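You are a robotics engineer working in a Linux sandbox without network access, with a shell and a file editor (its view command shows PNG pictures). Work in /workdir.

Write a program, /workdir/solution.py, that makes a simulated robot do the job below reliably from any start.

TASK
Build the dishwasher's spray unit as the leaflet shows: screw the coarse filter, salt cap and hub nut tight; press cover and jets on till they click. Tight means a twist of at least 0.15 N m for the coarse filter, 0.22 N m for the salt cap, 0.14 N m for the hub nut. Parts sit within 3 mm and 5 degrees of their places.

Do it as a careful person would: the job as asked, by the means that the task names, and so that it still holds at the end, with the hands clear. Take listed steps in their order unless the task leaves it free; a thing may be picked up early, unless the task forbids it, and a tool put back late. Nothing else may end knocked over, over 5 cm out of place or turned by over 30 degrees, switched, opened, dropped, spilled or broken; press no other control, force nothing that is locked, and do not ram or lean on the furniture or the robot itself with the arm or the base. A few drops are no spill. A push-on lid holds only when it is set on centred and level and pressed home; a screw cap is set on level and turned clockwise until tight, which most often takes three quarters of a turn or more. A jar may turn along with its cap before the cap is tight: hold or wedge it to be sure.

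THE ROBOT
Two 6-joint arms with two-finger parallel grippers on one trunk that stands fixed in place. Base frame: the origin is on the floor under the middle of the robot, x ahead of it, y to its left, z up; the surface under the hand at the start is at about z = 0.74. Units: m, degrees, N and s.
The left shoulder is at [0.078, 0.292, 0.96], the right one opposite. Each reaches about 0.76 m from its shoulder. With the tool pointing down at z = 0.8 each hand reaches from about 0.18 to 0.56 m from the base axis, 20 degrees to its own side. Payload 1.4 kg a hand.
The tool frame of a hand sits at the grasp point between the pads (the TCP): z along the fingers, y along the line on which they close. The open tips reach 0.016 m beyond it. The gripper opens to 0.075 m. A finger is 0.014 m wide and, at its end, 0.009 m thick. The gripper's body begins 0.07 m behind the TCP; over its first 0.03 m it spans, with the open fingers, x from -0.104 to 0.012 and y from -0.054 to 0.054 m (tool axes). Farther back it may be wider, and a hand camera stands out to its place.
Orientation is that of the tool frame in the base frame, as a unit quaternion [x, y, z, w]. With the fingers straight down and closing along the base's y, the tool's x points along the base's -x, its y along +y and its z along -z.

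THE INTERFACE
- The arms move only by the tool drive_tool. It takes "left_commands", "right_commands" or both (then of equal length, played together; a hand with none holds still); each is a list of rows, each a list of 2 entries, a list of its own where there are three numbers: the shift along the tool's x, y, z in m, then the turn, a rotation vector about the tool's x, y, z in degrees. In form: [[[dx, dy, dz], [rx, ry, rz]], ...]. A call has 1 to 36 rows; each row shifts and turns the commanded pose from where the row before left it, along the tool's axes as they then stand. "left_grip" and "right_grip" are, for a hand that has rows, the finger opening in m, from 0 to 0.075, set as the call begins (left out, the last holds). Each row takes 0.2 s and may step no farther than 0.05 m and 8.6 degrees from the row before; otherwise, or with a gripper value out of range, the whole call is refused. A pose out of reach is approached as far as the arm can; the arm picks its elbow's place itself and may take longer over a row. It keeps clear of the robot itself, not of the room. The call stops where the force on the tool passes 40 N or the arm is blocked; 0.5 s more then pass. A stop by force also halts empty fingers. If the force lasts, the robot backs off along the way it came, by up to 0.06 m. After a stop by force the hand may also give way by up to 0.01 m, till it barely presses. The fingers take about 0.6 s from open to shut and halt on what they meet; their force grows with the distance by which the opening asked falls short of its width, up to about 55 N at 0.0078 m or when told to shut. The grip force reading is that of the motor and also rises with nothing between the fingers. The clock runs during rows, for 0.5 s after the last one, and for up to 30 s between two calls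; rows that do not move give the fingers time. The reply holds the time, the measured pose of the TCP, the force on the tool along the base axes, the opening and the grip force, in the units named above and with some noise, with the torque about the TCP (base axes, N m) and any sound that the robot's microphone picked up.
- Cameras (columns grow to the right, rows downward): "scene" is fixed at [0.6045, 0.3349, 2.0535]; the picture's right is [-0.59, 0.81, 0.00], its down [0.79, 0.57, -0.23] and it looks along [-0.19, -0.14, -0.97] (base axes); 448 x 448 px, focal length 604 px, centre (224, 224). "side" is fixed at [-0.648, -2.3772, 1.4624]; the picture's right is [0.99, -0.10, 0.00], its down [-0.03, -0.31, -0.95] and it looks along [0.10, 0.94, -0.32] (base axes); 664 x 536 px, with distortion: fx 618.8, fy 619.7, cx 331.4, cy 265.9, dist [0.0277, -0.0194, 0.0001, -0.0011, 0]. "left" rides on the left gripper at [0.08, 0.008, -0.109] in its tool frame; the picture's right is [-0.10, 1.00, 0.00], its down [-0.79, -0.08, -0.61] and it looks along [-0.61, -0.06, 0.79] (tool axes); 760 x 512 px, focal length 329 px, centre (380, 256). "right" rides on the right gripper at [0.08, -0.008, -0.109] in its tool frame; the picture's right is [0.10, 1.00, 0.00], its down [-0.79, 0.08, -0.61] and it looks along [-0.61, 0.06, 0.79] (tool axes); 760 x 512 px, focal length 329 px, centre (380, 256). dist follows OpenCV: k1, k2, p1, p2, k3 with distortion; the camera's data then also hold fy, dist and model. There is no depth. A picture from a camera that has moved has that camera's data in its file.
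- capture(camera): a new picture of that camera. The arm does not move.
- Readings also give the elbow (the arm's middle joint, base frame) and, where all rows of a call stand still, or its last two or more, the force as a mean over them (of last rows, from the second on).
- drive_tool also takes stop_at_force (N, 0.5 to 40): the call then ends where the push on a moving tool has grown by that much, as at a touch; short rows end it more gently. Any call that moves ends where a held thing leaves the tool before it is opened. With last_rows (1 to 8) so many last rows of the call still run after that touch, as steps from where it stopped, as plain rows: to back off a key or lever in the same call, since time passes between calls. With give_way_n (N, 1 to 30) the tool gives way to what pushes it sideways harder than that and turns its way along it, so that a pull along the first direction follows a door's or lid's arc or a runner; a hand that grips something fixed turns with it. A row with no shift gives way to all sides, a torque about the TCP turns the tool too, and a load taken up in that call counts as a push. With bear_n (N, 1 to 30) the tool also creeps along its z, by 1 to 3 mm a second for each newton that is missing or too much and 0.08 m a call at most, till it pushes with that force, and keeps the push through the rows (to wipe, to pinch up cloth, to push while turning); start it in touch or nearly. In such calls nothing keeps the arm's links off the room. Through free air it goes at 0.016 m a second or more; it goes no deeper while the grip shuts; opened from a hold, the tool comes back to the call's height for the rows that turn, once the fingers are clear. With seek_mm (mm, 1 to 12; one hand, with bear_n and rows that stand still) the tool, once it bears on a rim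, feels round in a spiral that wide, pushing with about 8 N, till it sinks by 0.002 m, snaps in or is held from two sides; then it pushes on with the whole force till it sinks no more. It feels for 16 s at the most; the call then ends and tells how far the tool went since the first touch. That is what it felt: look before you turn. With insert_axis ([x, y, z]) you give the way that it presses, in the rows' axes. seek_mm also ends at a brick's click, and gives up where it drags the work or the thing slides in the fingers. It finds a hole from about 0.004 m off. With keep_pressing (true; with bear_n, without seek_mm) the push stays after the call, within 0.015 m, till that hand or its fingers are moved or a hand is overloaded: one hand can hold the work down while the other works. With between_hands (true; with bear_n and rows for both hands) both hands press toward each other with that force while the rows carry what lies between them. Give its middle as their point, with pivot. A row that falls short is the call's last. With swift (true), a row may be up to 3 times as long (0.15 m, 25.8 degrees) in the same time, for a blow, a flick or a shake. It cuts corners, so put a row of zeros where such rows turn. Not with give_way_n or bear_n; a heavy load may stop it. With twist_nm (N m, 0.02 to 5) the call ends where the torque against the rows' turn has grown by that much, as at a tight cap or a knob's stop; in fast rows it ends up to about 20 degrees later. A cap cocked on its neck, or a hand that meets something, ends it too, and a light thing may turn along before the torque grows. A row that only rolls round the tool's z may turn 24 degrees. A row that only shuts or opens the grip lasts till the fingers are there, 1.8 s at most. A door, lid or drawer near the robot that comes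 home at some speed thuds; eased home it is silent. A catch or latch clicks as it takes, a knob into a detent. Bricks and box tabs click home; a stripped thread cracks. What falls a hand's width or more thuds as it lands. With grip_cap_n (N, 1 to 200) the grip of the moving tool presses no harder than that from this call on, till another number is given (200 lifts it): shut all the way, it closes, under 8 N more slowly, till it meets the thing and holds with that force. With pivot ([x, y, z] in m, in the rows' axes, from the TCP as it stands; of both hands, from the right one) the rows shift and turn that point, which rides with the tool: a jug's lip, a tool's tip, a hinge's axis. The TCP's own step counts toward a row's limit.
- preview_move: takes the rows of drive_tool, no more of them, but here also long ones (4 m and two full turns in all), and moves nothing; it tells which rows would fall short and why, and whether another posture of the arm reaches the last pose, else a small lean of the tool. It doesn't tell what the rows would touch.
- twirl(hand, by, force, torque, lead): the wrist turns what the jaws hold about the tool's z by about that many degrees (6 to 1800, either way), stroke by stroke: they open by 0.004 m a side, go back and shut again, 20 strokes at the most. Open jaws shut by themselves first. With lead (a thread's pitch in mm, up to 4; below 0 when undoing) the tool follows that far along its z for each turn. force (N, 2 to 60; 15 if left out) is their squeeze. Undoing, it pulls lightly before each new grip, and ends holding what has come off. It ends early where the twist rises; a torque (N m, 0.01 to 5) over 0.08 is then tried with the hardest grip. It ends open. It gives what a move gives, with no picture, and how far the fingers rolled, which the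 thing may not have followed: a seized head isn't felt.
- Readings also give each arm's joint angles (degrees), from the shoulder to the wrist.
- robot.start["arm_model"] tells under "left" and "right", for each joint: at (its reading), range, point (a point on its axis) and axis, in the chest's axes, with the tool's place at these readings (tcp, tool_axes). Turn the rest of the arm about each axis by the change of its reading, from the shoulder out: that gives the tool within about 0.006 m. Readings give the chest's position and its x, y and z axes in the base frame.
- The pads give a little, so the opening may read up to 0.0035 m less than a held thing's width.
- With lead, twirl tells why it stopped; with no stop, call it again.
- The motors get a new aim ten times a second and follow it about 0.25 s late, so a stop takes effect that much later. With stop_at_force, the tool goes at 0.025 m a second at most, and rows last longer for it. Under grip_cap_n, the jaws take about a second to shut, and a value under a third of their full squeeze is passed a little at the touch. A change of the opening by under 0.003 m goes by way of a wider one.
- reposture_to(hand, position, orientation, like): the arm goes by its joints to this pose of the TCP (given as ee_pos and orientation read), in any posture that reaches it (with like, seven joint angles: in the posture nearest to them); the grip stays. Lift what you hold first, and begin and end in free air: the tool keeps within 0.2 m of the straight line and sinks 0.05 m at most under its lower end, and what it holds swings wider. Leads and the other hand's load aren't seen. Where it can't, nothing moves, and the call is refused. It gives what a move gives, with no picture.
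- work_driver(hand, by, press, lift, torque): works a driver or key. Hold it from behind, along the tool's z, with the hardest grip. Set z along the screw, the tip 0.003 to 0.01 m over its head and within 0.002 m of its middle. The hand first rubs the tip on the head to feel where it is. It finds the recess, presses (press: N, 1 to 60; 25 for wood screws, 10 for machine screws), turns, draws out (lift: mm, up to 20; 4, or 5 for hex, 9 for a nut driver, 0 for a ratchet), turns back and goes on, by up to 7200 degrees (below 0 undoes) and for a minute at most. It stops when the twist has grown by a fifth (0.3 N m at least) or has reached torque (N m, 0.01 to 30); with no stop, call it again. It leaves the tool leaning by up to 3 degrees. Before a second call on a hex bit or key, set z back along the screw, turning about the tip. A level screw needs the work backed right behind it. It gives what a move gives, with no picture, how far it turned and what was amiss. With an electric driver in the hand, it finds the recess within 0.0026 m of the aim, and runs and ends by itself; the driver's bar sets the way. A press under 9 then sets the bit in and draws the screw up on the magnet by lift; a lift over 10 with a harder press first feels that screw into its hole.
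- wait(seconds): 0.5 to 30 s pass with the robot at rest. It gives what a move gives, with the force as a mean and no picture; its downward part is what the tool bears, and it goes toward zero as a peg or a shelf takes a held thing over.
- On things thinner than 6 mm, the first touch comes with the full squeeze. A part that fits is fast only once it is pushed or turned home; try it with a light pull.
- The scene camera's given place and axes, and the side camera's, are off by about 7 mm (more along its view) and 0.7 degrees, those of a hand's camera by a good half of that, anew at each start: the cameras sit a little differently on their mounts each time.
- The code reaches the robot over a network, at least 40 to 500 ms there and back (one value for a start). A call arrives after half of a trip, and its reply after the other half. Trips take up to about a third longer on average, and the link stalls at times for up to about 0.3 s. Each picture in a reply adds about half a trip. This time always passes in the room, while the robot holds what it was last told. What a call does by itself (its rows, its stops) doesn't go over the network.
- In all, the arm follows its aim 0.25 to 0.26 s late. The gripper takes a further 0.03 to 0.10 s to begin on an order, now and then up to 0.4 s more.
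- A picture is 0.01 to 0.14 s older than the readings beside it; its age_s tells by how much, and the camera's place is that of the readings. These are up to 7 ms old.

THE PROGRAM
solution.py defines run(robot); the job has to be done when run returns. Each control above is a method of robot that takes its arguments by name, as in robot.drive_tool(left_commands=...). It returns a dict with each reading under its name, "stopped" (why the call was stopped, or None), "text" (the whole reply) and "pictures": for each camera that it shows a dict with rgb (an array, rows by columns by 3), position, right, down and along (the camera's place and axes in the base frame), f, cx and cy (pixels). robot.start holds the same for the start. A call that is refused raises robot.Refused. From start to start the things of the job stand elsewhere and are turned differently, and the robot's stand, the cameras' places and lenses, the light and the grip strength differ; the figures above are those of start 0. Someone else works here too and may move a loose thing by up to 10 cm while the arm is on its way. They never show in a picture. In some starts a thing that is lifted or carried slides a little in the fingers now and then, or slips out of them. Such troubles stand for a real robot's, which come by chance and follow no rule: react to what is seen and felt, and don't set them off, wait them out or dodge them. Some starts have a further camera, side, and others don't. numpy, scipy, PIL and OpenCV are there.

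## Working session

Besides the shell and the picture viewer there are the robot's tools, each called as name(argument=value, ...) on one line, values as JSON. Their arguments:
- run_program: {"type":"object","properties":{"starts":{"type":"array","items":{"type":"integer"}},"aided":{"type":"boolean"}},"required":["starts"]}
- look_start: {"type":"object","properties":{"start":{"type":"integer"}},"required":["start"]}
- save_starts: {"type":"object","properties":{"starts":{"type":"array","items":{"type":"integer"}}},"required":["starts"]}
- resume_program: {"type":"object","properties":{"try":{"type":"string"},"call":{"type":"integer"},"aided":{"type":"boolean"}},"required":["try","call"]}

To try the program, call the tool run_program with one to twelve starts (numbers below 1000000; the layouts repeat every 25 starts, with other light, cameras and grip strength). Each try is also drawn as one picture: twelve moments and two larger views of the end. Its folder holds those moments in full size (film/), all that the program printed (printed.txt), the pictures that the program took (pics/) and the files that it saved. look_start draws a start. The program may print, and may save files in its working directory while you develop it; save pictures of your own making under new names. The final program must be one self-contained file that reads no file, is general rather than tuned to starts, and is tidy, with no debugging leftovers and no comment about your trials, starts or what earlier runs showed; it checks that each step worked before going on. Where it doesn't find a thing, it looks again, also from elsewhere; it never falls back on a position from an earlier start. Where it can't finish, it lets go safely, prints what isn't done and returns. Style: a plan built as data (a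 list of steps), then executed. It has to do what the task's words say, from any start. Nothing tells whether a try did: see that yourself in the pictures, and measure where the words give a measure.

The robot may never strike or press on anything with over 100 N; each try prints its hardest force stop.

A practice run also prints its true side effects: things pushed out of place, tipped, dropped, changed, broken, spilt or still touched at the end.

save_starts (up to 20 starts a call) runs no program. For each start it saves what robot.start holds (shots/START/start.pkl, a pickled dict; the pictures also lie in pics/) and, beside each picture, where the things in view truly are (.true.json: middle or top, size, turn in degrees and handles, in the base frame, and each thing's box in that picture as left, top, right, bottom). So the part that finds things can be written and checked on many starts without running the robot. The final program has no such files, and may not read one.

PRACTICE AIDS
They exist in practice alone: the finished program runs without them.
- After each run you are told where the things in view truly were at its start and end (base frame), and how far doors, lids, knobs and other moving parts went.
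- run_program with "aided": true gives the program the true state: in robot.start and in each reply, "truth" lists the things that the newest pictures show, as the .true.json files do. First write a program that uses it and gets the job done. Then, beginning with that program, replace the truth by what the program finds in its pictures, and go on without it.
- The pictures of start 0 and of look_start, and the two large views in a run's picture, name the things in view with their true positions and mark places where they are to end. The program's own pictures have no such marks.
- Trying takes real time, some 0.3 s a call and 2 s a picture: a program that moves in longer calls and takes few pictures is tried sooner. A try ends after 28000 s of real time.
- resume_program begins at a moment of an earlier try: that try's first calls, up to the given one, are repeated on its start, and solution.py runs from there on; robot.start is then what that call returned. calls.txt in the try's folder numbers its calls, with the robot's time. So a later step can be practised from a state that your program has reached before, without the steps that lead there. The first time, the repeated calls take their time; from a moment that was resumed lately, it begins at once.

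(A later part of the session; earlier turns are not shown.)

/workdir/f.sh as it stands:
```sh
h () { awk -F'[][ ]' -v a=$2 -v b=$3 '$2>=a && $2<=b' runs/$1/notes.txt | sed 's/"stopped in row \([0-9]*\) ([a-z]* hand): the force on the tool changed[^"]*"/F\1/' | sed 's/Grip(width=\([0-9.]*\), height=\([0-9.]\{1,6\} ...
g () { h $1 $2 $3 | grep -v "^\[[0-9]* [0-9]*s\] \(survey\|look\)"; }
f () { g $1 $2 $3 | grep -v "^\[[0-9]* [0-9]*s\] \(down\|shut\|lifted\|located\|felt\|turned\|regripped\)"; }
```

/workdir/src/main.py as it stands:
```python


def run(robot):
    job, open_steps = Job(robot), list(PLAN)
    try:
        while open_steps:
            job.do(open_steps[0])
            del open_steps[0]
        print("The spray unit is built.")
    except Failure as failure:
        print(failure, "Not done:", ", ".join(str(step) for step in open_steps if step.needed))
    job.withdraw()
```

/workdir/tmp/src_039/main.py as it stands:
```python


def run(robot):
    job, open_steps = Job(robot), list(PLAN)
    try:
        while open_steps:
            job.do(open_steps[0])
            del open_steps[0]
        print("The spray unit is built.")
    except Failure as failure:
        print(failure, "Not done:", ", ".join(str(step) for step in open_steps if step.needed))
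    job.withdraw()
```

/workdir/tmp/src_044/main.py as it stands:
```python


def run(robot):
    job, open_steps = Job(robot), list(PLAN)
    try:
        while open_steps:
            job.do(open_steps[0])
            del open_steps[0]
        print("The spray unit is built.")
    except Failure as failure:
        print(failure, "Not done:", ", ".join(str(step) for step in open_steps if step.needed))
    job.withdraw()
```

run_program(starts=[150,154,155,156,158,160,166,172,153,157])

```text
start 150: the program ran to its end; ended at 1838 s after 875 calls; force stops 0; side effects: none; picture: runs/044_start150/film.png
truly, at the start (base frame, m): drain valve middle [0.528, 0.185, 0.751], turned -108.0 degrees; mesh plate middle [0.327, 0.44, 0.749], turned 82.0 degrees; fine filter middle [0.561, 0.122, 0.773], turned -91.0 degrees; salt seal middle [0.475, 0.031, 0.756], turned -110.0 degrees; bearing washer middle [0.45, -0.039, 0.757], turned -110.0 degrees; spray arm middle [0.567, 0.403, 0.749], turned -94.0 degrees; pump cover middle [0.362, -0.021, 0.748], turned 89.0 degrees; coarse filter middle [0.568, 0.035, 0.768], turned -178.0 degrees; salt cap middle [0.589, -0.092, 0.75], turned -110.0 degrees; hub nut middle [0.478, 0.197, 0.749], turned 10.0 degrees; orange jet middle [0.267, 0.227, 0.748], turned 7.0 degrees; orange jet middle [0.379, 0.048, 0.748], turned 151.0 degrees; white jet middle [0.361, -0.149, 0.746], turned -124.0 degrees; white jet middle [0.309, 0.021, 0.746], turned -19.0 degrees; crumb catcher middle [0.31, -0.225, 0.765], turned -90.0 degrees; washer rest middle [0.464, 0.001, 0.747], turned -110.0 degrees
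truly, at the end (base frame, m): mesh plate middle [0.36, 0.235, 0.824], turned -90.0 degrees; fine filter middle [0.36, 0.28, 0.793], turned -73.0 degrees; salt seal middle [0.36, 0.107, 0.817], turned -50.0 degrees; bearing washer middle [0.36, 0.185, 0.841], turned 159.0 degrees; spray arm middle [0.36, 0.185, 0.853], turned -91.0 degrees; pump cover middle [0.325, 0.224, 0.803], turned -153.0 degrees; coarse filter middle [0.36, 0.28, 0.814], turned -3.0 degrees; salt cap middle [0.36, 0.107, 0.83], turned 2.0 degrees; hub nut middle [0.36, 0.185, 0.87], turned -147.0 degrees; orange jet middle [0.358, 0.055, 0.864], turned 112.0 degrees; white jet middle [0.361, 0.257, 0.862], turned 171.0 degrees; white jet middle [0.359, 0.113, 0.862], turned 100.0 degrees; trap bottom middle [0.31, -0.315, 0.768], turned -78.0 degrees; trap body middle [0.418, -0.275, 0.779], turned 80.0 degrees; crumb catcher middle [0.31, -0.225, 0.765], turned -90.0 degrees; cone washer middle [0.535, -0.375, 0.752], turned -90.0 degrees
Mishap at 'screw hub nut': it is not where it was.
Mishap at 'press orange jet': the fingers did not close on it.
Mishap at 'press orange jet': it is not where it was.
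The spray unit is built.

start 154: the program ran to its end; ended at 1778 s after 873 calls; force stops 0; side effects: none; picture: runs/044_start154/film.png
truly, at the start (base frame, m): drain valve middle [0.26, -0.131, 0.751], turned -138.0 degrees; mesh plate middle [0.285, 0.321, 0.749], turned -16.0 degrees; fine filter middle [0.533, -0.076, 0.773], turned -32.0 degrees; salt seal middle [0.285, -0.215, 0.756], turned -93.0 degrees; bearing washer middle [0.281, -0.289, 0.757], turned -93.0 degrees; spray arm middle [0.457, 0.194, 0.749], turned -82.0 degrees; pump cover middle [0.481, 0.002, 0.748], turned 100.0 degrees; coarse filter middle [0.551, 0.174, 0.768], turned -2.0 degrees; salt cap middle [0.51, -0.178, 0.75], turned 68.0 degrees; hub nut middle [0.45, -0.299, 0.749], turned -78.0 degrees; orange jet middle [0.213, 0.09, 0.748], turned 85.0 degrees; orange jet middle [0.314, -0.148, 0.748], turned 128.0 degrees; white jet middle [0.212, -0.197, 0.746], turned 97.0 degrees; white jet middle [0.204, 0.02, 0.746], turned 69.0 degrees; washer rest middle [0.283, -0.247, 0.747], turned -93.0 degrees; crumb catcher middle [0.26, -0.375, 0.765], turned -90.0 degrees
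truly, at the end (base frame, m): mesh plate middle [0.31, 0.085, 0.824], turned -90.0 degrees; fine filter middle [0.31, 0.13, 0.793], turned 135.0 degrees; salt seal middle [0.31, -0.043, 0.817], turned -52.0 degrees; bearing washer middle [0.31, 0.035, 0.841], turned -85.0 degrees; spray arm middle [0.31, 0.035, 0.853], turned -90.0 degrees; pump cover middle [0.274, 0.075, 0.803], turned -94.0 degrees; coarse filter middle [0.31, 0.13, 0.814], turned 147.0 degrees; salt cap middle [0.31, -0.043, 0.83], turned -168.0 degrees; hub nut middle [0.31, 0.035, 0.87], turned -130.0 degrees; orange jet middle [0.31, 0.165, 0.864], turned 5.0 degrees; orange jet middle [0.309, -0.095, 0.864], turned -142.0 degrees; white jet middle [0.212, -0.197, 0.746], turned 97.0 degrees; white jet middle [0.198, -0.067, 0.746], turned 65.0 degrees; crumb catcher middle [0.26, -0.375, 0.765], turned -90.0 degrees; trap bottom middle [0.26, -0.465, 0.768], turned -78.0 degrees; trap body middle [0.368, -0.425, 0.779], turned 80.0 degrees
Mishap at 'press pump cover': it does not go home.
Mishap at 'press pump cover': it does not go home.
Mishap at 'press white jet': it is not where it was.
Mishap at 'press white jet': no hand can bring it to its place.
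Mishap at 'press white jet': no hand can bring it to its place.
Mishap at 'press white jet': no hand can bring it to its place.
Mishap at 'press white jet': no hand can bring it to its place.
Mishap at 'press white jet': no hand can bring it to its place.
Mishap at 'press white jet': no hand can bring it to its place.
Mishap at 'press white jet': no hand can bring it to its place.
Gave up at 'press white jet'. Not done: press white jet, press white jet, align spray arm, check spray arm, align spray arm

start 155: the program ran to its end; ended at 1822 s after 938 calls; force stops 0; side effects: none; picture: runs/044_start155/film.png
truly, at the start (base frame, m): drain valve middle [0.331, -0.068, 0.751], turned 39.0 degrees; mesh plate middle [0.351, 0.391, 0.749], turned 98.0 degrees; fine filter middle [0.579, -0.078, 0.773], turned -37.0 degrees; salt seal middle [0.403, -0.072, 0.756], turned -76.0 degrees; bearing washer middle [0.421, -0.144, 0.757], turned -76.0 degrees; spray arm middle [0.538, 0.342, 0.749], turned 83.0 degrees; pump cover middle [0.459, 0.154, 0.748], turned 38.0 degrees; coarse filter middle [0.533, 0.1, 0.768], turned 3.0 degrees; salt cap middle [0.522, -0.226, 0.75], turned -137.0 degrees; hub nut middle [0.326, -0.179, 0.749], turned -78.0 degrees; orange jet middle [0.334, -0.016, 0.748], turned -27.0 degrees; orange jet middle [0.277, 0.182, 0.748], turned -4.0 degrees; white jet middle [0.538, 0.036, 0.746], turned -120.0 degrees; white jet middle [0.43, -0.203, 0.746], turned 49.0 degrees; trap bottom middle [0.31, -0.365, 0.768], turned -78.0 degrees; trap body middle [0.418, -0.325, 0.779], turned 80.0 degrees
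truly, at the end (base frame, m): drain valve middle [0.324, 0.175, 0.792], turned -104.0 degrees; mesh plate middle [0.36, 0.185, 0.824], turned -90.0 degrees; fine filter middle [0.36, 0.23, 0.793], turned 160.0 degrees; salt seal middle [0.359, 0.057, 0.817], turned -118.0 degrees; bearing washer middle [0.36, 0.135, 0.841], turned -101.0 degrees; spray arm middle [0.359, 0.135, 0.853], turned 91.0 degrees; coarse filter middle [0.36, 0.23, 0.814], turned 165.0 degrees; salt cap middle [0.36, 0.057, 0.83], turned -5.0 degrees; hub nut middle [0.36, 0.135, 0.87], turned 137.0 degrees; orange jet middle [0.356, 0.265, 0.864], turned -147.0 degrees; orange jet middle [0.363, 0.005, 0.864], turned -105.0 degrees; white jet middle [0.361, 0.063, 0.864], turned 147.0 degrees; white jet middle [0.358, 0.207, 0.862], turned 57.0 degrees; trap bottom middle [0.31, -0.365, 0.768], turned -78.0 degrees; crumb catcher middle [0.31, -0.275, 0.765], turned -90.0 degrees; trap body middle [0.418, -0.325, 0.779], turned 80.0 degrees
Mishap at 'press white jet': the fingers met something beside it.
Mishap at 'press white jet': the left hand was stopped on its way: stopped in row 24 (left hand): the arm was blocked; the commanded pose is now the measured one.
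The spray unit is built.

start 156: the program ran to its end; ended at 1522 s after 860 calls; force stops 0; side effects: none; picture: runs/044_start156/film.png
truly, at the start (base frame, m): drain valve middle [0.437, -0.167, 0.751], turned 162.0 degrees; mesh plate middle [0.356, 0.356, 0.749], turned 105.0 degrees; fine filter middle [0.447, 0.065, 0.773], turned 50.0 degrees; salt seal middle [0.319, -0.094, 0.756], turned -82.0 degrees; bearing washer middle [0.33, -0.167, 0.757], turned -82.0 degrees; spray arm middle [0.508, 0.293, 0.749], turned 83.0 degrees; pump cover middle [0.548, 0.073, 0.748], turned -2.0 degrees; coarse filter middle [0.457, -0.072, 0.768], turned -112.0 degrees; salt cap middle [0.528, -0.231, 0.75], turned 22.0 degrees; hub nut middle [0.241, -0.086, 0.749], turned -42.0 degrees; orange jet middle [0.209, 0.14, 0.748], turned -46.0 degrees; orange jet middle [0.51, -0.005, 0.748], turned 28.0 degrees; white jet middle [0.24, -0.24, 0.746], turned -26.0 degrees; white jet middle [0.296, -0.244, 0.746], turned 90.0 degrees; crumb catcher middle [0.26, -0.325, 0.765], turned -90.0 degrees; trap body middle [0.368, -0.375, 0.779], turned 80.0 degrees
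truly, at the end (base frame, m): mesh plate middle [0.31, 0.135, 0.824], turned -90.0 degrees; fine filter middle [0.31, 0.18, 0.793], turned 62.0 degrees; spray arm middle [0.309, 0.085, 0.853], turned -89.0 degrees; coarse filter middle [0.31, 0.18, 0.814], turned -26.0 degrees; salt cap middle [0.31, 0.007, 0.83], turned 157.0 degrees; hub nut middle [0.31, 0.085, 0.87], turned -103.0 degrees; orange jet middle [0.312, -0.045, 0.864], turned -133.0 degrees; white jet middle [0.311, 0.013, 0.862], turned -55.0 degrees; white jet middle [0.308, 0.157, 0.863], turned 74.0 degrees; trap bottom middle [0.26, -0.415, 0.768], turned -78.0 degrees; crumb catcher middle [0.26, -0.325, 0.765], turned -90.0 degrees; trap body middle [0.368, -0.375, 0.779], turned 80.0 degrees; large seal middle [0.485, -0.39, 0.758], turned -90.0 degrees; washer rest middle [0.326, -0.127, 0.747], turned -77.0 degrees; cone washer middle [0.485, -0.475, 0.752], turned -90.0 degrees; inlet washer middle [0.485, -0.55, 0.754], turned -90.0 degrees
The spray unit is built.

start 158: the program ran to its end; ended at 1843 s after 995 calls; force stops 0; side effects: none; picture: runs/044_start158/film.png
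truly, at the start (base frame, m): drain valve middle [0.405, 0.048, 0.751], turned -141.0 degrees; mesh plate middle [0.446, 0.451, 0.749], turned 108.0 degrees; fine filter middle [0.643, 0.191, 0.773], turned 87.0 degrees; salt seal middle [0.492, -0.012, 0.756], turned -80.0 degrees; bearing washer middle [0.504, -0.085, 0.757], turned -80.0 degrees; spray arm middle [0.627, 0.423, 0.749], turned -93.0 degrees; pump cover middle [0.46, -0.179, 0.748], turned -37.0 degrees; coarse filter middle [0.605, -0.162, 0.768], turned 25.0 degrees; salt cap middle [0.545, 0.279, 0.75], turned 84.0 degrees; hub nut middle [0.583, -0.034, 0.749], turned -122.0 degrees; orange jet middle [0.429, -0.08, 0.748], turned 84.0 degrees; orange jet middle [0.428, -0.026, 0.748], turned 62.0 degrees; white jet middle [0.371, -0.173, 0.746], turned 29.0 degrees; white jet middle [0.502, 0.156, 0.746], turned 23.0 degrees; crumb catcher middle [0.36, -0.225, 0.765], turned -90.0 degrees; trap bottom middle [0.36, -0.315, 0.768], turned -78.0 degrees
truly, at the end (base frame, m): drain valve middle [0.374, 0.225, 0.792], turned 39.0 degrees; mesh plate middle [0.41, 0.235, 0.824], turned -90.0 degrees; fine filter middle [0.41, 0.28, 0.793], turned -7.0 degrees; salt seal middle [0.41, 0.107, 0.817], turned -69.0 degrees; bearing washer middle [0.41, 0.185, 0.841], turned 64.0 degrees; spray arm middle [0.409, 0.185, 0.853], turned 90.0 degrees; pump cover middle [0.374, 0.225, 0.803], turned 80.0 degrees; coarse filter middle [0.41, 0.28, 0.814], turned -3.0 degrees; salt cap middle [0.41, 0.107, 0.83], turned 135.0 degrees; hub nut middle [0.41, 0.185, 0.87], turned -174.0 degrees; orange jet middle [0.408, 0.315, 0.864], turned -21.0 degrees; orange jet middle [0.41, 0.055, 0.864],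 turned 3.0 degrees; white jet middle [0.41, 0.113, 0.862], turned -74.0 degrees; white jet middle [0.409, 0.257, 0.863], turned 62.0 degrees; trap bottom middle [0.36, -0.315, 0.768], turned -78.0 degrees; crumb catcher middle [0.36, -0.225, 0.765], turned -90.0 degrees
The spray unit is built.

start 160: the program ran to its end; ended at 1397 s after 647 calls; force stops 0; side effects: none; picture: runs/044_start160/film.png
truly, at the start (base frame, m): drain valve middle [0.285, -0.24, 0.751], turned -15.0 degrees; mesh plate middle [0.34, 0.334, 0.749], turned 161.0 degrees; fine filter middle [0.441, 0.086, 0.773], turned -139.0 degrees; salt seal middle [0.308, -0.109, 0.756], turned -92.0 degrees; bearing washer middle [0.305, -0.183, 0.757], turned -92.0 degrees; spray arm middle [0.51, 0.322, 0.749], turned -92.0 degrees; pump cover middle [0.194, -0.176, 0.748], turned 90.0 degrees; coarse filter middle [0.498, -0.097, 0.768], turned -112.0 degrees; salt cap middle [0.505, -0.229, 0.75], turned -172.0 degrees; hub nut middle [0.444, -0.305, 0.749], turned 99.0 degrees; orange jet middle [0.225, -0.043, 0.748], turned -107.0 degrees; orange jet middle [0.183, 0.124, 0.748], turned -26.0 degrees; white jet middle [0.379, -0.054, 0.746], turned 158.0 degrees; white jet middle [0.391, -0.206, 0.746], turned 88.0 degrees; trap body middle [0.368, -0.375, 0.779], turned 80.0 degrees; trap bottom middle [0.26, -0.415, 0.768], turned -78.0 degrees
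truly, at the end (base frame, m): drain valve middle [0.273, 0.125, 0.792], turned 50.0 degrees; mesh plate middle [0.31, 0.135, 0.824], turned -90.0 degrees; fine filter middle [0.31, 0.18, 0.793], turned -73.0 degrees; salt seal middle [0.31, 0.007, 0.817], turned 21.0 degrees; bearing washer middle [0.31, 0.085, 0.841], turned 10.0 degrees; spray arm middle [0.31, 0.085, 0.853], turned 90.0 degrees; coarse filter middle [0.31, 0.18, 0.814], turned -27.0 degrees; salt cap middle [0.31, 0.007, 0.83], turned -36.0 degrees; hub nut middle [0.31, 0.085, 0.87], turned 26.0 degrees; orange jet middle [0.309, -0.045, 0.864], turned -155.0 degrees; orange jet middle [0.183, 0.124, 0.748], turned -26.0 degrees; white jet middle [0.379, -0.054, 0.746], turned 158.0 degrees; white jet middle [0.391, -0.206, 0.746], turned 88.0 degrees; trap bottom middle [0.26, -0.415, 0.768], turned -78.0 degrees; crumb catcher middle [0.26, -0.325, 0.765], turned -90.0 degrees; trap body middle [0.368, -0.375, 0.779], turned 80.0 degrees
Mishap at 'press orange jet': no hand can bring it to its place.
Mishap at 'press orange jet': no hand can bring it to its place.
Mishap at 'press orange jet': no hand can bring it to its place.
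Mishap at 'press orange jet': no hand can bring it to its place.
Mishap at 'press orange jet': no hand can bring it to its place.
Mishap at 'press orange jet': no hand can bring it to its place.
Mishap at 'press orange jet': no hand can bring it to its place.
Mishap at 'press orange jet': no hand can bring it to its place.
Gave up at 'press orange jet'. Not done: press orange jet, press white jet, press white jet, align spray arm, check spray arm, align spray arm

start 166: the program ran to its end; ended at 2383 s after 1222 calls; force stops 0; side effects: none; picture: runs/044_start166/film.png
truly, at the start (base frame, m): drain valve middle [0.644, -0.033, 0.751], turned 168.0 degrees; mesh plate middle [0.521, 0.42, 0.749], turned 87.0 degrees; fine filter middle [0.58, -0.102, 0.773], turned -68.0 degrees; salt seal middle [0.491, -0.052, 0.756], turned -97.0 degrees; bearing washer middle [0.482, -0.125, 0.757], turned -97.0 degrees; spray arm middle [0.664, 0.339, 0.749], turned -86.0 degrees; pump cover middle [0.675, -0.09, 0.748], turned 5.0 degrees; coarse filter middle [0.4, -0.071, 0.768], turned 173.0 degrees; salt cap middle [0.581, 0.157, 0.75], turned -69.0 degrees; hub nut middle [0.329, -0.209, 0.749], turned -87.0 degrees; orange jet middle [0.462, -0.181, 0.748], turned 99.0 degrees; orange jet middle [0.348, 0.011, 0.748], turned 107.0 degrees; white jet middle [0.383, -0.194, 0.746], turned -159.0 degrees; white jet middle [0.376, -0.129, 0.746], turned 105.0 degrees; crumb catcher middle [0.41, -0.275, 0.765], turned -90.0 degrees; trap bottom middle [0.41, -0.365, 0.768], turned -78.0 degrees
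truly, at the end (base frame, m): mesh plate middle [0.46, 0.184, 0.824], turned -90.0 degrees; fine filter middle [0.46, 0.23, 0.793], turned 146.0 degrees; salt seal middle [0.46, 0.057, 0.817], turned -97.0 degrees; bearing washer middle [0.46, 0.135, 0.841], turned -25.0 degrees; spray arm middle [0.46, 0.135, 0.853], turned 90.0 degrees; pump cover middle [0.424, 0.175, 0.803], turned -4.0 degrees; coarse filter middle [0.46, 0.23, 0.814], turned -15.0 degrees; salt cap middle [0.46, 0.057, 0.83], turned -4.0 degrees; hub nut middle [0.46, 0.135, 0.87], turned -105.0 degrees; orange jet middle [0.46, 0.005, 0.864], turned 4.0 degrees; orange jet middle [0.461, 0.265, 0.864], turned 126.0 degrees; white jet middle [0.461, 0.207, 0.862], turned 176.0 degrees; white jet middle [0.46, 0.063, 0.862], turned -152.0 degrees; trap bottom middle [0.41, -0.365, 0.768], turned -78.0 degrees; crumb catcher middle [0.41, -0.275, 0.765], turned -90.0 degrees; trap body middle [0.518, -0.325, 0.779], turned 80.0 degrees
Mishap at 'press pump cover': it does not go home.
Mishap at 'make room on the bench': the left hand was stopped on its way: stopped in row 31 (left hand): the held thing left the tool; the commanded pose is now the measured one.
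Mishap at 'lay fine filter': it slipped from the fingers.
Mishap at 'lay spray arm': it is not where it was.
The spray unit is built.

start 172: the program ran to its end; ended at 2249 s after 1004 calls; force stops 0; side effects: none; picture: runs/044_start172/film.png
truly, at the start (base frame, m): drain valve middle [0.398, -0.325, 0.751], turned -132.0 degrees; mesh plate middle [0.638, 0.017, 0.749], turned -41.0 degrees; fine filter middle [0.485, -0.404, 0.773], turned 143.0 degrees; salt seal middle [0.357, -0.376, 0.756], turned -127.0 degrees; bearing washer middle [0.312, -0.435, 0.757], turned -127.0 degrees; spray arm middle [0.72, -0.12, 0.749], turned -131.0 degrees; pump cover middle [0.194, -0.401, 0.748], turned 115.0 degrees; coarse filter middle [0.281, -0.215, 0.768], turned -143.0 degrees; salt cap middle [0.282, -0.518, 0.75], turned 71.0 degrees; hub nut middle [0.348, -0.559, 0.749], turned 110.0 degrees; orange jet middle [0.406, -0.052, 0.748], turned -120.0 degrees; orange jet middle [0.546, -0.28, 0.748], turned 84.0 degrees; white jet middle [0.286, -0.345, 0.746], turned 72.0 degrees; white jet middle [0.379, -0.488, 0.746], turned -47.0 degrees; washer rest middle [0.337, -0.401, 0.747], turned -127.0 degrees; leaflet middle [0.702, -0.411, 0.873], turned -135.0 degrees
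truly, at the end (base frame, m): drain valve middle [0.423, -0.105, 0.792], turned -66.0 degrees; mesh plate middle [0.456, -0.124, 0.824], turned -135.0 degrees; fine filter middle [0.488, -0.092, 0.793], turned 102.0 degrees; salt seal middle [0.365, -0.215, 0.817], turned -97.0 degrees; bearing washer middle [0.421, -0.159, 0.841], turned 22.0 degrees; spray arm middle [0.421, -0.159, 0.853], turned 45.0 degrees; pump cover middle [0.424, -0.105, 0.803], turned 132.0 degrees; coarse filter middle [0.488, -0.092, 0.814], turned 12.0 degrees; salt cap middle [0.366, -0.214, 0.83], turned -135.0 degrees; hub nut middle [0.421, -0.159, 0.87], turned 66.0 degrees; orange jet middle [0.33, -0.252, 0.864], turned -174.0 degrees; orange jet middle [0.513, -0.067, 0.864], turned 179.0 degrees; white jet middle [0.472, -0.108, 0.862], turned 174.0 degrees; white jet middle [0.371, -0.211, 0.862], turned 33.0 degrees; washer rest middle [0.337, -0.401, 0.747], turned -128.0 degrees; crumb catcher middle [0.095, -0.414, 0.765], turned -135.0 degrees
Mishap at 'lay mesh plate': the left hand was stopped on its way: stopped in row 9 (left hand): the held thing left the tool; the commanded pose is now the measured one.
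Mishap at 'screw coarse filter': it is not where it was.
The spray unit is built.

start 153: the program ran to its end; ended at 1934 s after 987 calls; force stops 0; side effects: none; picture: runs/044_start153/film.png
truly, at the start (base frame, m): drain valve middle [0.361, -0.09, 0.751], turned -130.0 degrees; mesh plate middle [0.456, 0.338, 0.749], turned 143.0 degrees; fine filter middle [0.657, -0.059, 0.773], turned 36.0 degrees; salt seal middle [0.529, -0.067, 0.756], turned -91.0 degrees; bearing washer middle [0.527, -0.14, 0.757], turned -91.0 degrees; spray arm middle [0.67, 0.254, 0.749], turned 85.0 degrees; pump cover middle [0.395, -0.237, 0.748], turned 26.0 degrees; coarse filter middle [0.568, 0.049, 0.768], turned 175.0 degrees; salt cap middle [0.489, -0.216, 0.75], turned 132.0 degrees; hub nut middle [0.414, -0.112, 0.749], turned -97.0 degrees; orange jet middle [0.439, -0.045, 0.748], turned -69.0 degrees; orange jet middle [0.576, -0.298, 0.748], turned 156.0 degrees; white jet middle [0.505, -0.294, 0.746], turned 9.0 degrees; white jet middle [0.335, 0.065, 0.746], turned -119.0 degrees; crumb catcher middle [0.41, -0.325, 0.765], turned -90.0 degrees; trap bottom middle [0.41, -0.415, 0.768], turned -78.0 degrees
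truly, at the end (base frame, m): drain valve middle [0.424, 0.126, 0.792], turned 82.0 degrees; mesh plate middle [0.46, 0.135, 0.824], turned -90.0 degrees; fine filter middle [0.46, 0.18, 0.793], turned 106.0 degrees; salt seal middle [0.46, 0.007, 0.817], turned -75.0 degrees; bearing washer middle [0.46, 0.085, 0.841], turned 107.0 degrees; spray arm middle [0.46, 0.085, 0.853], turned 91.0 degrees; pump cover middle [0.424, 0.125, 0.803], turned 14.0 degrees; coarse filter middle [0.46, 0.18, 0.814], turned -21.0 degrees; salt cap middle [0.46, 0.007, 0.83], turned -123.0 degrees; hub nut middle [0.46, 0.085, 0.87], turned -73.0 degrees; orange jet middle [0.463, -0.045, 0.864], turned -16.0 degrees; white jet middle [0.458, 0.157, 0.862], turned -13.0 degrees; white jet middle [0.462, 0.013, 0.862], turned -106.0 degrees; trap bottom middle [0.41, -0.415, 0.768], turned -78.0 degrees; crumb catcher middle [0.41, -0.325, 0.765], turned -90.0 degrees; trap body middle [0.518, -0.375, 0.779], turned 80.0 degrees
The spray unit is built.

start 157: the program ran to its end; ended at 1794 s after 923 calls; force stops 0; side effects: none; picture: runs/044_start157/film.png
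truly, at the start (base frame, m): drain valve middle [0.546, -0.075, 0.751], turned -20.0 degrees; mesh plate middle [0.389, 0.328, 0.749], turned -102.0 degrees; fine filter middle [0.629, -0.019, 0.773], turned 4.0 degrees; salt seal middle [0.48, -0.118, 0.756], turned -90.0 degrees; bearing washer middle [0.48, -0.192, 0.757], turned -90.0 degrees; spray arm middle [0.581, 0.282, 0.749], turned -100.0 degrees; pump cover middle [0.542, 0.005, 0.748], turned 175.0 degrees; coarse filter middle [0.332, -0.112, 0.768], turned 176.0 degrees; salt cap middle [0.583, -0.271, 0.75], turned -34.0 degrees; hub nut middle [0.314, -0.195, 0.749], turned 26.0 degrees; orange jet middle [0.377, -0.171, 0.748], turned -4.0 degrees; orange jet middle [0.554, -0.133, 0.748], turned -116.0 degrees; white jet middle [0.648, -0.128, 0.746], turned -159.0 degrees; white jet middle [0.415, -0.06, 0.746], turned -141.0 degrees; crumb catcher middle [0.36, -0.325, 0.765], turned -90.0 degrees; washer rest middle [0.48, -0.15, 0.747], turned -90.0 degrees
truly, at the end (base frame, m): mesh plate middle [0.41, 0.135, 0.824], turned -90.0 degrees; fine filter middle [0.409, 0.18, 0.793], turned 16.0 degrees; salt seal middle [0.409, 0.007, 0.817], turned -110.0 degrees; spray arm middle [0.41, 0.086, 0.853], turned -90.0 degrees; pump cover middle [0.374, 0.125, 0.803], turned 172.0 degrees; coarse filter middle [0.41, 0.18, 0.814], turned -21.0 degrees; salt cap middle [0.41, 0.007, 0.83], turned 122.0 degrees; hub nut middle [0.41, 0.085, 0.87], turned 39.0 degrees; orange jet middle [0.411, -0.044, 0.864], turned 66.0 degrees; orange jet middle [0.409, 0.216, 0.864], turned -86.0 degrees; white jet middle [0.409, 0.158, 0.863], turned -89.0 degrees; white jet middle [0.411, 0.014,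 0.862], turned 66.0 degrees; trap bottom middle [0.36, -0.415, 0.768], turned -78.0 degrees; crumb catcher middle [0.36, -0.325, 0.765], turned -90.0 degrees; trap body middle [0.468, -0.375, 0.779], turned 80.0 degrees; washer rest middle [0.48, -0.15, 0.747], turned -90.0 degrees
The spray unit is built.
```

```bash
cd /workdir; . f.sh; grep -n "=====\|FAIL\|rake" runs/044_start154/notes.txt | sed 's/Grip(.*spare=[0-9.]*)//' | cut -d: -f2- | cut -c1-170 | head -70
```

```text
[27 56s] ===== drain valve 4.5 right  tilt 0 0 [ -49.8 -167.     0.     0.    -0.   -48. ] [-36.  40.  44.]
[58 122s] ===== pump cover 5.2 left  tilt 10 0 [171.7 -33.    0.    0.   -0.  -54. ] [-36.  40.  58.]
[129 245s] FAILURE press pump cover it does not go home 
[141 272s] ===== pump cover 5.3 left  tilt 0 0 [214.4 320.3   0.    0.    0.  -30.2] [-36.  40.  58.]
[207 387s] FAILURE press pump cover it does not go home 
[219 417s] ===== pump cover 9.8 left  tilt 10 0 [214.9 300.1   0.   -0.   -0.  -90. ] [-36.  40.  58.]
[244 461s] ===== mesh plate 34.8 left  tilt 7 0 [-24.8 288.2   0.   -0.   -0.  -16.3] [ -9. 280.   0.]
[265 514s] ===== mesh plate 25.4 left  tilt 20 0 [-10.  279.5   0.    0.    0.   95.9] [ 0. 50. 78.]
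[294 571s] ===== fine filter 7.5 right  tilt 7 0 [ 224.4 -111.     0.    -0.    -0.   144. ] [ -91. -160.    0.]
[325 640s] ===== fine filter 2.3 left  tilt 0 0 [ -90.2 -160.2    0.     0.     0.   -12.1] [[-111.   54.  119.]
[340 677s] rake True [-111.3   53.7   69.     0.     0.     0. ] [-0.4 -0.6  0.  -0.2  0.2  0.3] [-0.4, 0.1, -0.2]
[341 681s] rake True [-111.3   53.7   24.     0.     0.     0. ] [-0.7  0.5 -1.3  0.1 -0.1 -0.1] [0.7, 0.2, -0.1]
[342 682s] rake True [-111.3   53.7    9.     0.     0.     0. ] [ 0.3 -0.1  0.6  0.2  0.1 -0.1] [0.7, 0.4, 0.6]
[343 683s] rake True [-111.3   53.7    9.     0.     0.     0. ] [ 0.4  0.1  0.1 -0.   0.2  0.2] [0.8, -0.6, -1.3]
[344 685s] rake True [-111.3   75.1    9.     0.     0.     0. ] [-0.3  0.6 -0.9 -0.  -0.   0.1] [0.2, -1.0, -0.1]
[345 688s] rake True [-111.3   96.6    9.     0.     0.     0. ] [ 0.2 -0.1  0.5 -0.1 -0.2 -0.4] [1.4, -0.7, -0.5]
[346 690s] rake True [-111.3  118.     9.     0.     0.     0. ] [ 0.3 -0.   0.3  0.  -0.1  0.2] [1.2, -2.7, -2.1]
[347 692s] rake True [-111.3  139.4    9.     0.     0.     0. ] [-0.3  0.7 -0.3  0.1  0.   0.2] [0.0, -0.8, -1.5]
[348 694s] rake True [-111.3  160.9    9.     0.     0.     0. ] [ 0.  -0.3 -0.5  0.1  0.1 -0.2] [3.0, -1.3, -2.0]
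[349 696s] rake True [-111.3  182.3    9.     0.     0.     0. ] [-0.6 -0.7 -0.1  0.2 -0.   0. ] [1.0, 0.1, -0.5]
[351 702s] rake True [-111.3  203.7    9.     0.     0.    12. ] [-0.9  0.4 -0.2 -0.1  0.2 -0.1] [-1.2, -0.5, -0.4]
[354 707s] rake True [-68.  228.7   9.    0.    0.   12. ] [ 0.   0.2 -0.5 -0.2  0.2  0.1] [-2.2, -0.1, -0.2]
[364 723s] ===== fine filter 1.6 left  tilt 0 0 [  9.4 259.2   0.    0.    0.   -0.1] [[-112.  -16.  119.]
[376 753s] rake True [-111.7  -16.3   69.     0.     0.     0. ] [ 0.6  0.6 -1.  -0.1 -0.2  0.3] [-0.5, -0.4, 0.1]
[377 757s] rake True [-111.7  -16.3   24.     0.     0.     0. ] [-0.3 -0.3 -0.8  0.2  0.1  0.1] [0.3, -0.6, 1.4]
[379 759s] rake True [-111.7  -16.3    9.     0.     0.     0. ] [ 0.2  0.7 -0.   0.1  0.2 -0.4] [-1.0, 1.4, 0.0]
[380 760s] rake True [-111.7  -16.3    9.     0.     0.     0. ] [ 0.  -0.2 -1.   0.2 -0.2  0.1] [2.4, -2.8, -0.8]
[382 763s] rake True [-111.7  -37.3    9.     0.     0.     0. ] [-0.3  0.8 -0.6  0.3  0.1  0.1] [-1.3, 0.5, -0.5]
[383 765s] rake True [-111.7  -58.3    9.     0.     0.     0. ] [-0.2 -0.1  0.8 -0.1 -0.  -0. ] [0.1, 1.4, -0.6]
[385 768s] rake True [-111.7  -79.3    9.     0.     0.     0. ] [-0.2  0.3 -0.  -0.   0.1  0.3] [-0.3, -1.5, -0.4]
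[391 775s] rake True [-111.7 -100.3    9.     0.     0.     0. ] [-0.5  1.  -0.9  0.2  0.1 -0. ] [-0.3, 1.1, -0.4]
[397 782s] rake True [-111.7 -121.3    9.     0.     0.     0. ] [ 0.  -0.9  3.  -0.5 -0.2  0.1] [1.2, -1.0, 5.3]
[401 790s] rake True [ -86.7 -164.6    9.     0.     0.     0. ] [-0.4  0.3 -0.2  0.   0.  -0.2] [0.6, -1.9, -0.1]
[412 812s] ===== fine filter 3.0 left  tilt 0 0 [  9.  259.3   0.    0.    0.   24. ] [ 0. 95. 23.]
[446 860s] ===== coarse filter 5.0 left  tilt 10 195 [242.9 140.5   0.   -0.   -0.  179.8] [ 0. 95. 48.]
[493 948s] ===== salt seal 2.6 right  tilt 0 0 [ -24.3 -251.6   14.     0.    -0.    36. ] [  0. -78.  78.]
[527 998s] ===== salt cap 4.2 right  tilt 10 195 [ 200.  -216.4    0.     0.    -0.    18. ] [  0. -78.  83.]
[589 1132s] ===== bearing washer 1.9 right  tilt 0 0 [ -28.7 -325.5   14.    -0.     0.    48. ] [  0.   0. 101.]
[631 1192s] ===== spray arm 2.5 left  tilt 0 0 [146.9 159.3   0.    0.    0.   98.3] [  0.   0. 107.]
[660 1241s] ===== hub nut 3.1 right  tilt 0 195 [ 140.6 -335.8    0.     0.    -0.     6. ] [  0.   0. 123.]
[783 1564s] ===== orange jet 3.6 left  tilt 0 0 [-82.5 220.4   0.    0.    0.   72. ] [ -0. 130. 120.]
[819 1631s] ===== orange jet 2.6 right  tilt 0 0 [   4.5 -183.7    0.    -0.    -0.   -48. ] [   1. -130.  120.]
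[861 1707s] ===== white jet 10.2 right  tilt 21 0 [ -95.  -150.1    0.     0.     0.   -54. ] [  69. -340.    0.]
[865 1724s] FAILURE press white jet it is not where it was 
[866 1732s] FAILURE press white jet no hand can bring it to its place 
[867 1736s] FAILURE press white jet no hand can bring it to its place 
[871 1751s] FAILURE press white jet no hand can bring it to its place 
[871 1751s] FAILURE press white jet no hand can bring it to its place 
[871 1751s] FAILURE press white jet no hand can bring it to its place 
[871 1751s] FAILURE press white jet no hand can bring it to its place 
[871 1751s] FAILURE press white jet no hand can bring it to its place 
```

```bash
cd /workdir; . f.sh; f 044_start155 790 938 | grep -v "approach\|base " | head -90
```

```text
[790 1564s] aside ['stops so far: 1', F7] [ 2.1 -1.9  0.4 -0.3 -0.6 -0.2]
[793 1568s] ===== white jet 3.1 right w0.016 h0.003 (0, 0) r0 tilt 0 0 [ -48.9 -241.9    0.     0.     0.    17.8] [ -0. -72. 120.]
[831 1634s] in hand 1.00 27 / 1.00 27 [-0.4 -0.1  0.5 -0.  -0.1  0. ] [-1.5  0.   2.  -0.1 -0.2 -0. ]
[837 1641s] presented [ 0.   0.4  7.4 -0.   0.2 -0. ]
[838 1643s] lowered 8 ['heard: snap', 'stops so far: 1', F6] [ 1.  -1.3  2.5 -0.1  0.2 -0.2] [0.7, 0.4, -0.2]
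[846 1653s] mounted 0.90 63 [ 0.5 -2.1  0.8 -0.5  0.3  0. ]
[846 1653s] pair 2.7 0 right
[846 1653s] ===== white jet 6.7 right w0.016 h0.003 (0, 0) r0 tilt 0 0 [  71.3 -342.5    0.     0.     0.    12. ] [ -71. -200.    0.]
[869 1697s] in hand 1.00 26 / 1.00 26 [-1.7  0.1  0.  -0.   0.   0. ] [-2.1  0.1  0.7 -0.   0.9  0. ]
[871 1701s] aside ['stops so far: 1', F6] [-0.1 -1.2 -1.7 -0.1  0.2  0.3]
[874 1705s] ===== white jet 3.0 left w0.016 h0.003 (0, 0) r0 tilt 0 0 [ -71.1 -201.2    0.     0.     0.   -53.7] [ -1.  72. 120.]
[904 1762s] in hand 0.96 24 / 0.88 23 [ 0.  -0.   0.3  0.  -0.1 -0. ] [-0.7 -0.1  1.7  0.   0.4  0. ]
[907 1766s] presented [-0.   0.1  7.2  0.   0.1  0.2]
[908 1768s] lowered 8 ['stops so far: 1', F7] [-0.1  0.4  0.7  0.1 -0.4  0.1] [-1.4, 0.6, -0.3]
[909 1771s] pressed 15 ['heard: snap', 'stops so far: 1', F11] [0.7, -0.4, -0.6]
[918 1782s] mounted 0.91 64 [ 0.2 -0.1 -0.1  0.  -0.3 -0. ]
[922 1794s] align 1.0841560719706962
[924 1796s] mounted 1.00 42 [ 0.   0.1  0.7  0.  -0.3 -0. ]
[926 1798s] mounted 0.76 53 [-0.1 -0.6  0.4 -0.   0.1  0. ]
[928 1800s] mounted 1.00 70 [ 0.1 -0.7 -1.2 -0.1 -0.4  0. ]
[930 1802s] mounted 0.00 0 [0. 0. 0. 0. 0. 0.]
[933 1808s] mounted 1.00 70 [ 0.4  0.2 -0.3 -0.7 -0.   0. ]
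[936 1815s] align 1.0417575669253694
```

```bash
cd /workdir; ls; wc -l src/*.py; cat f.sh; cat mk.sh
```

```text
__pycache__
an1.py
an10.py
an11.py
an12.py
an13.py
an14.py
an15.py
an16.py
an17.py
an18.py
an19.py
an2.py
an20.py
an21.py
an22.py
an23.py
an24.py
an25.py
an26.py
an27.py
an28.py
an29.py
an3.py
an30.py
an31.py
an32.py
an33.py
an34.py
an35.py
an36.py
an37.py
an38.py
an39.py
an4.py
an40.py
an41.py
an42.py
an43.py
an44.py
an45.py
an46.py
an47.py
an48.py
an49.py
an5.py
an50.py
an51.py
an52.py
an53.py
an54.py
an55.py
an56.py
an57.py
an58.py
an6.py
an60.py
an61.py
an62.py
an63.py
an64.py
an65.py
an66.py
an67.py
an68.py
an69.py
an7.py
an70.py
an71.py
an72.py
an8.py
an9.py
ba0.py
ba1.py
base.py
cal0.py
dev.py
ed.py
exp1.py
exp10.py
exp11.py
exp12.py
exp13.py
exp14.py
exp15.py
exp16.py
exp17.py
exp18.py
exp19.py
exp2.py
exp3.py
exp4.py
exp5.py
exp6.py
exp7.py
exp8.py
exp9.py
f.sh
fin.py
grip0.py
grip1.py
hgt.py
ins.py
kin.py
last.py
lint.py
mk.sh
mont.py
mv.py
nt.sh
old
ov.py
pics
pos.py
refine.py
runs
shape_old.py
shots
sn.py
solution.py
src
start0
stat1.py
stat2.py
stiff0.py
t_arm.py
t_tub.py
tmp
truth.py
vt.py
wp.py
wpa.sh
zoom.py
   290 src/arm.py
    51 src/devhooks.py
    81 src/geom.py
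   138 src/job.py
    12 src/main.py
    75 src/models.py
   447 src/mount.py
   190 src/parts.py
   152 src/planner.py
   120 src/shape.py
   361 src/skills.py
   294 src/vision.py
    95 src/world.py
  2306 total
h () { awk -F'[][ ]' -v a=$2 -v b=$3 '$2>=a && $2<=b' runs/$1/notes.txt | sed 's/"stopped in row \([0-9]*\) ([a-z]* hand): the force on the tool changed[^"]*"/F\1/' | sed 's/Grip(width=\([0-9.]*\), height=\([0-9.]\{1,6\}\)[0-9]*.*xy=\(([^)]*)\).*roll=\([-0-9]*\)[^)]*)/w\1 h\2 \3 r\4/' | cut -c1-175; }
g () { h $1 $2 $3 | grep -v "^\[[0-9]* [0-9]*s\] \(survey\|look\)"; }
f () { g $1 $2 $3 | grep -v "^\[[0-9]* [0-9]*s\] \(down\|shut\|lifted\|located\|felt\|turned\|regripped\)"; }
#!/bin/bash
# mk.sh [tail.py] : development build
cd /workdir; (for m in $(cat src/ORDER) devhooks; do cat src/$m.py; done; cat src/main.py; echo; echo "_run = run
def run(robot): _run(Counting(robot, robot.start))"; for f in "$@"; do cat $f; done) > solution.py; python3 solution.py
```

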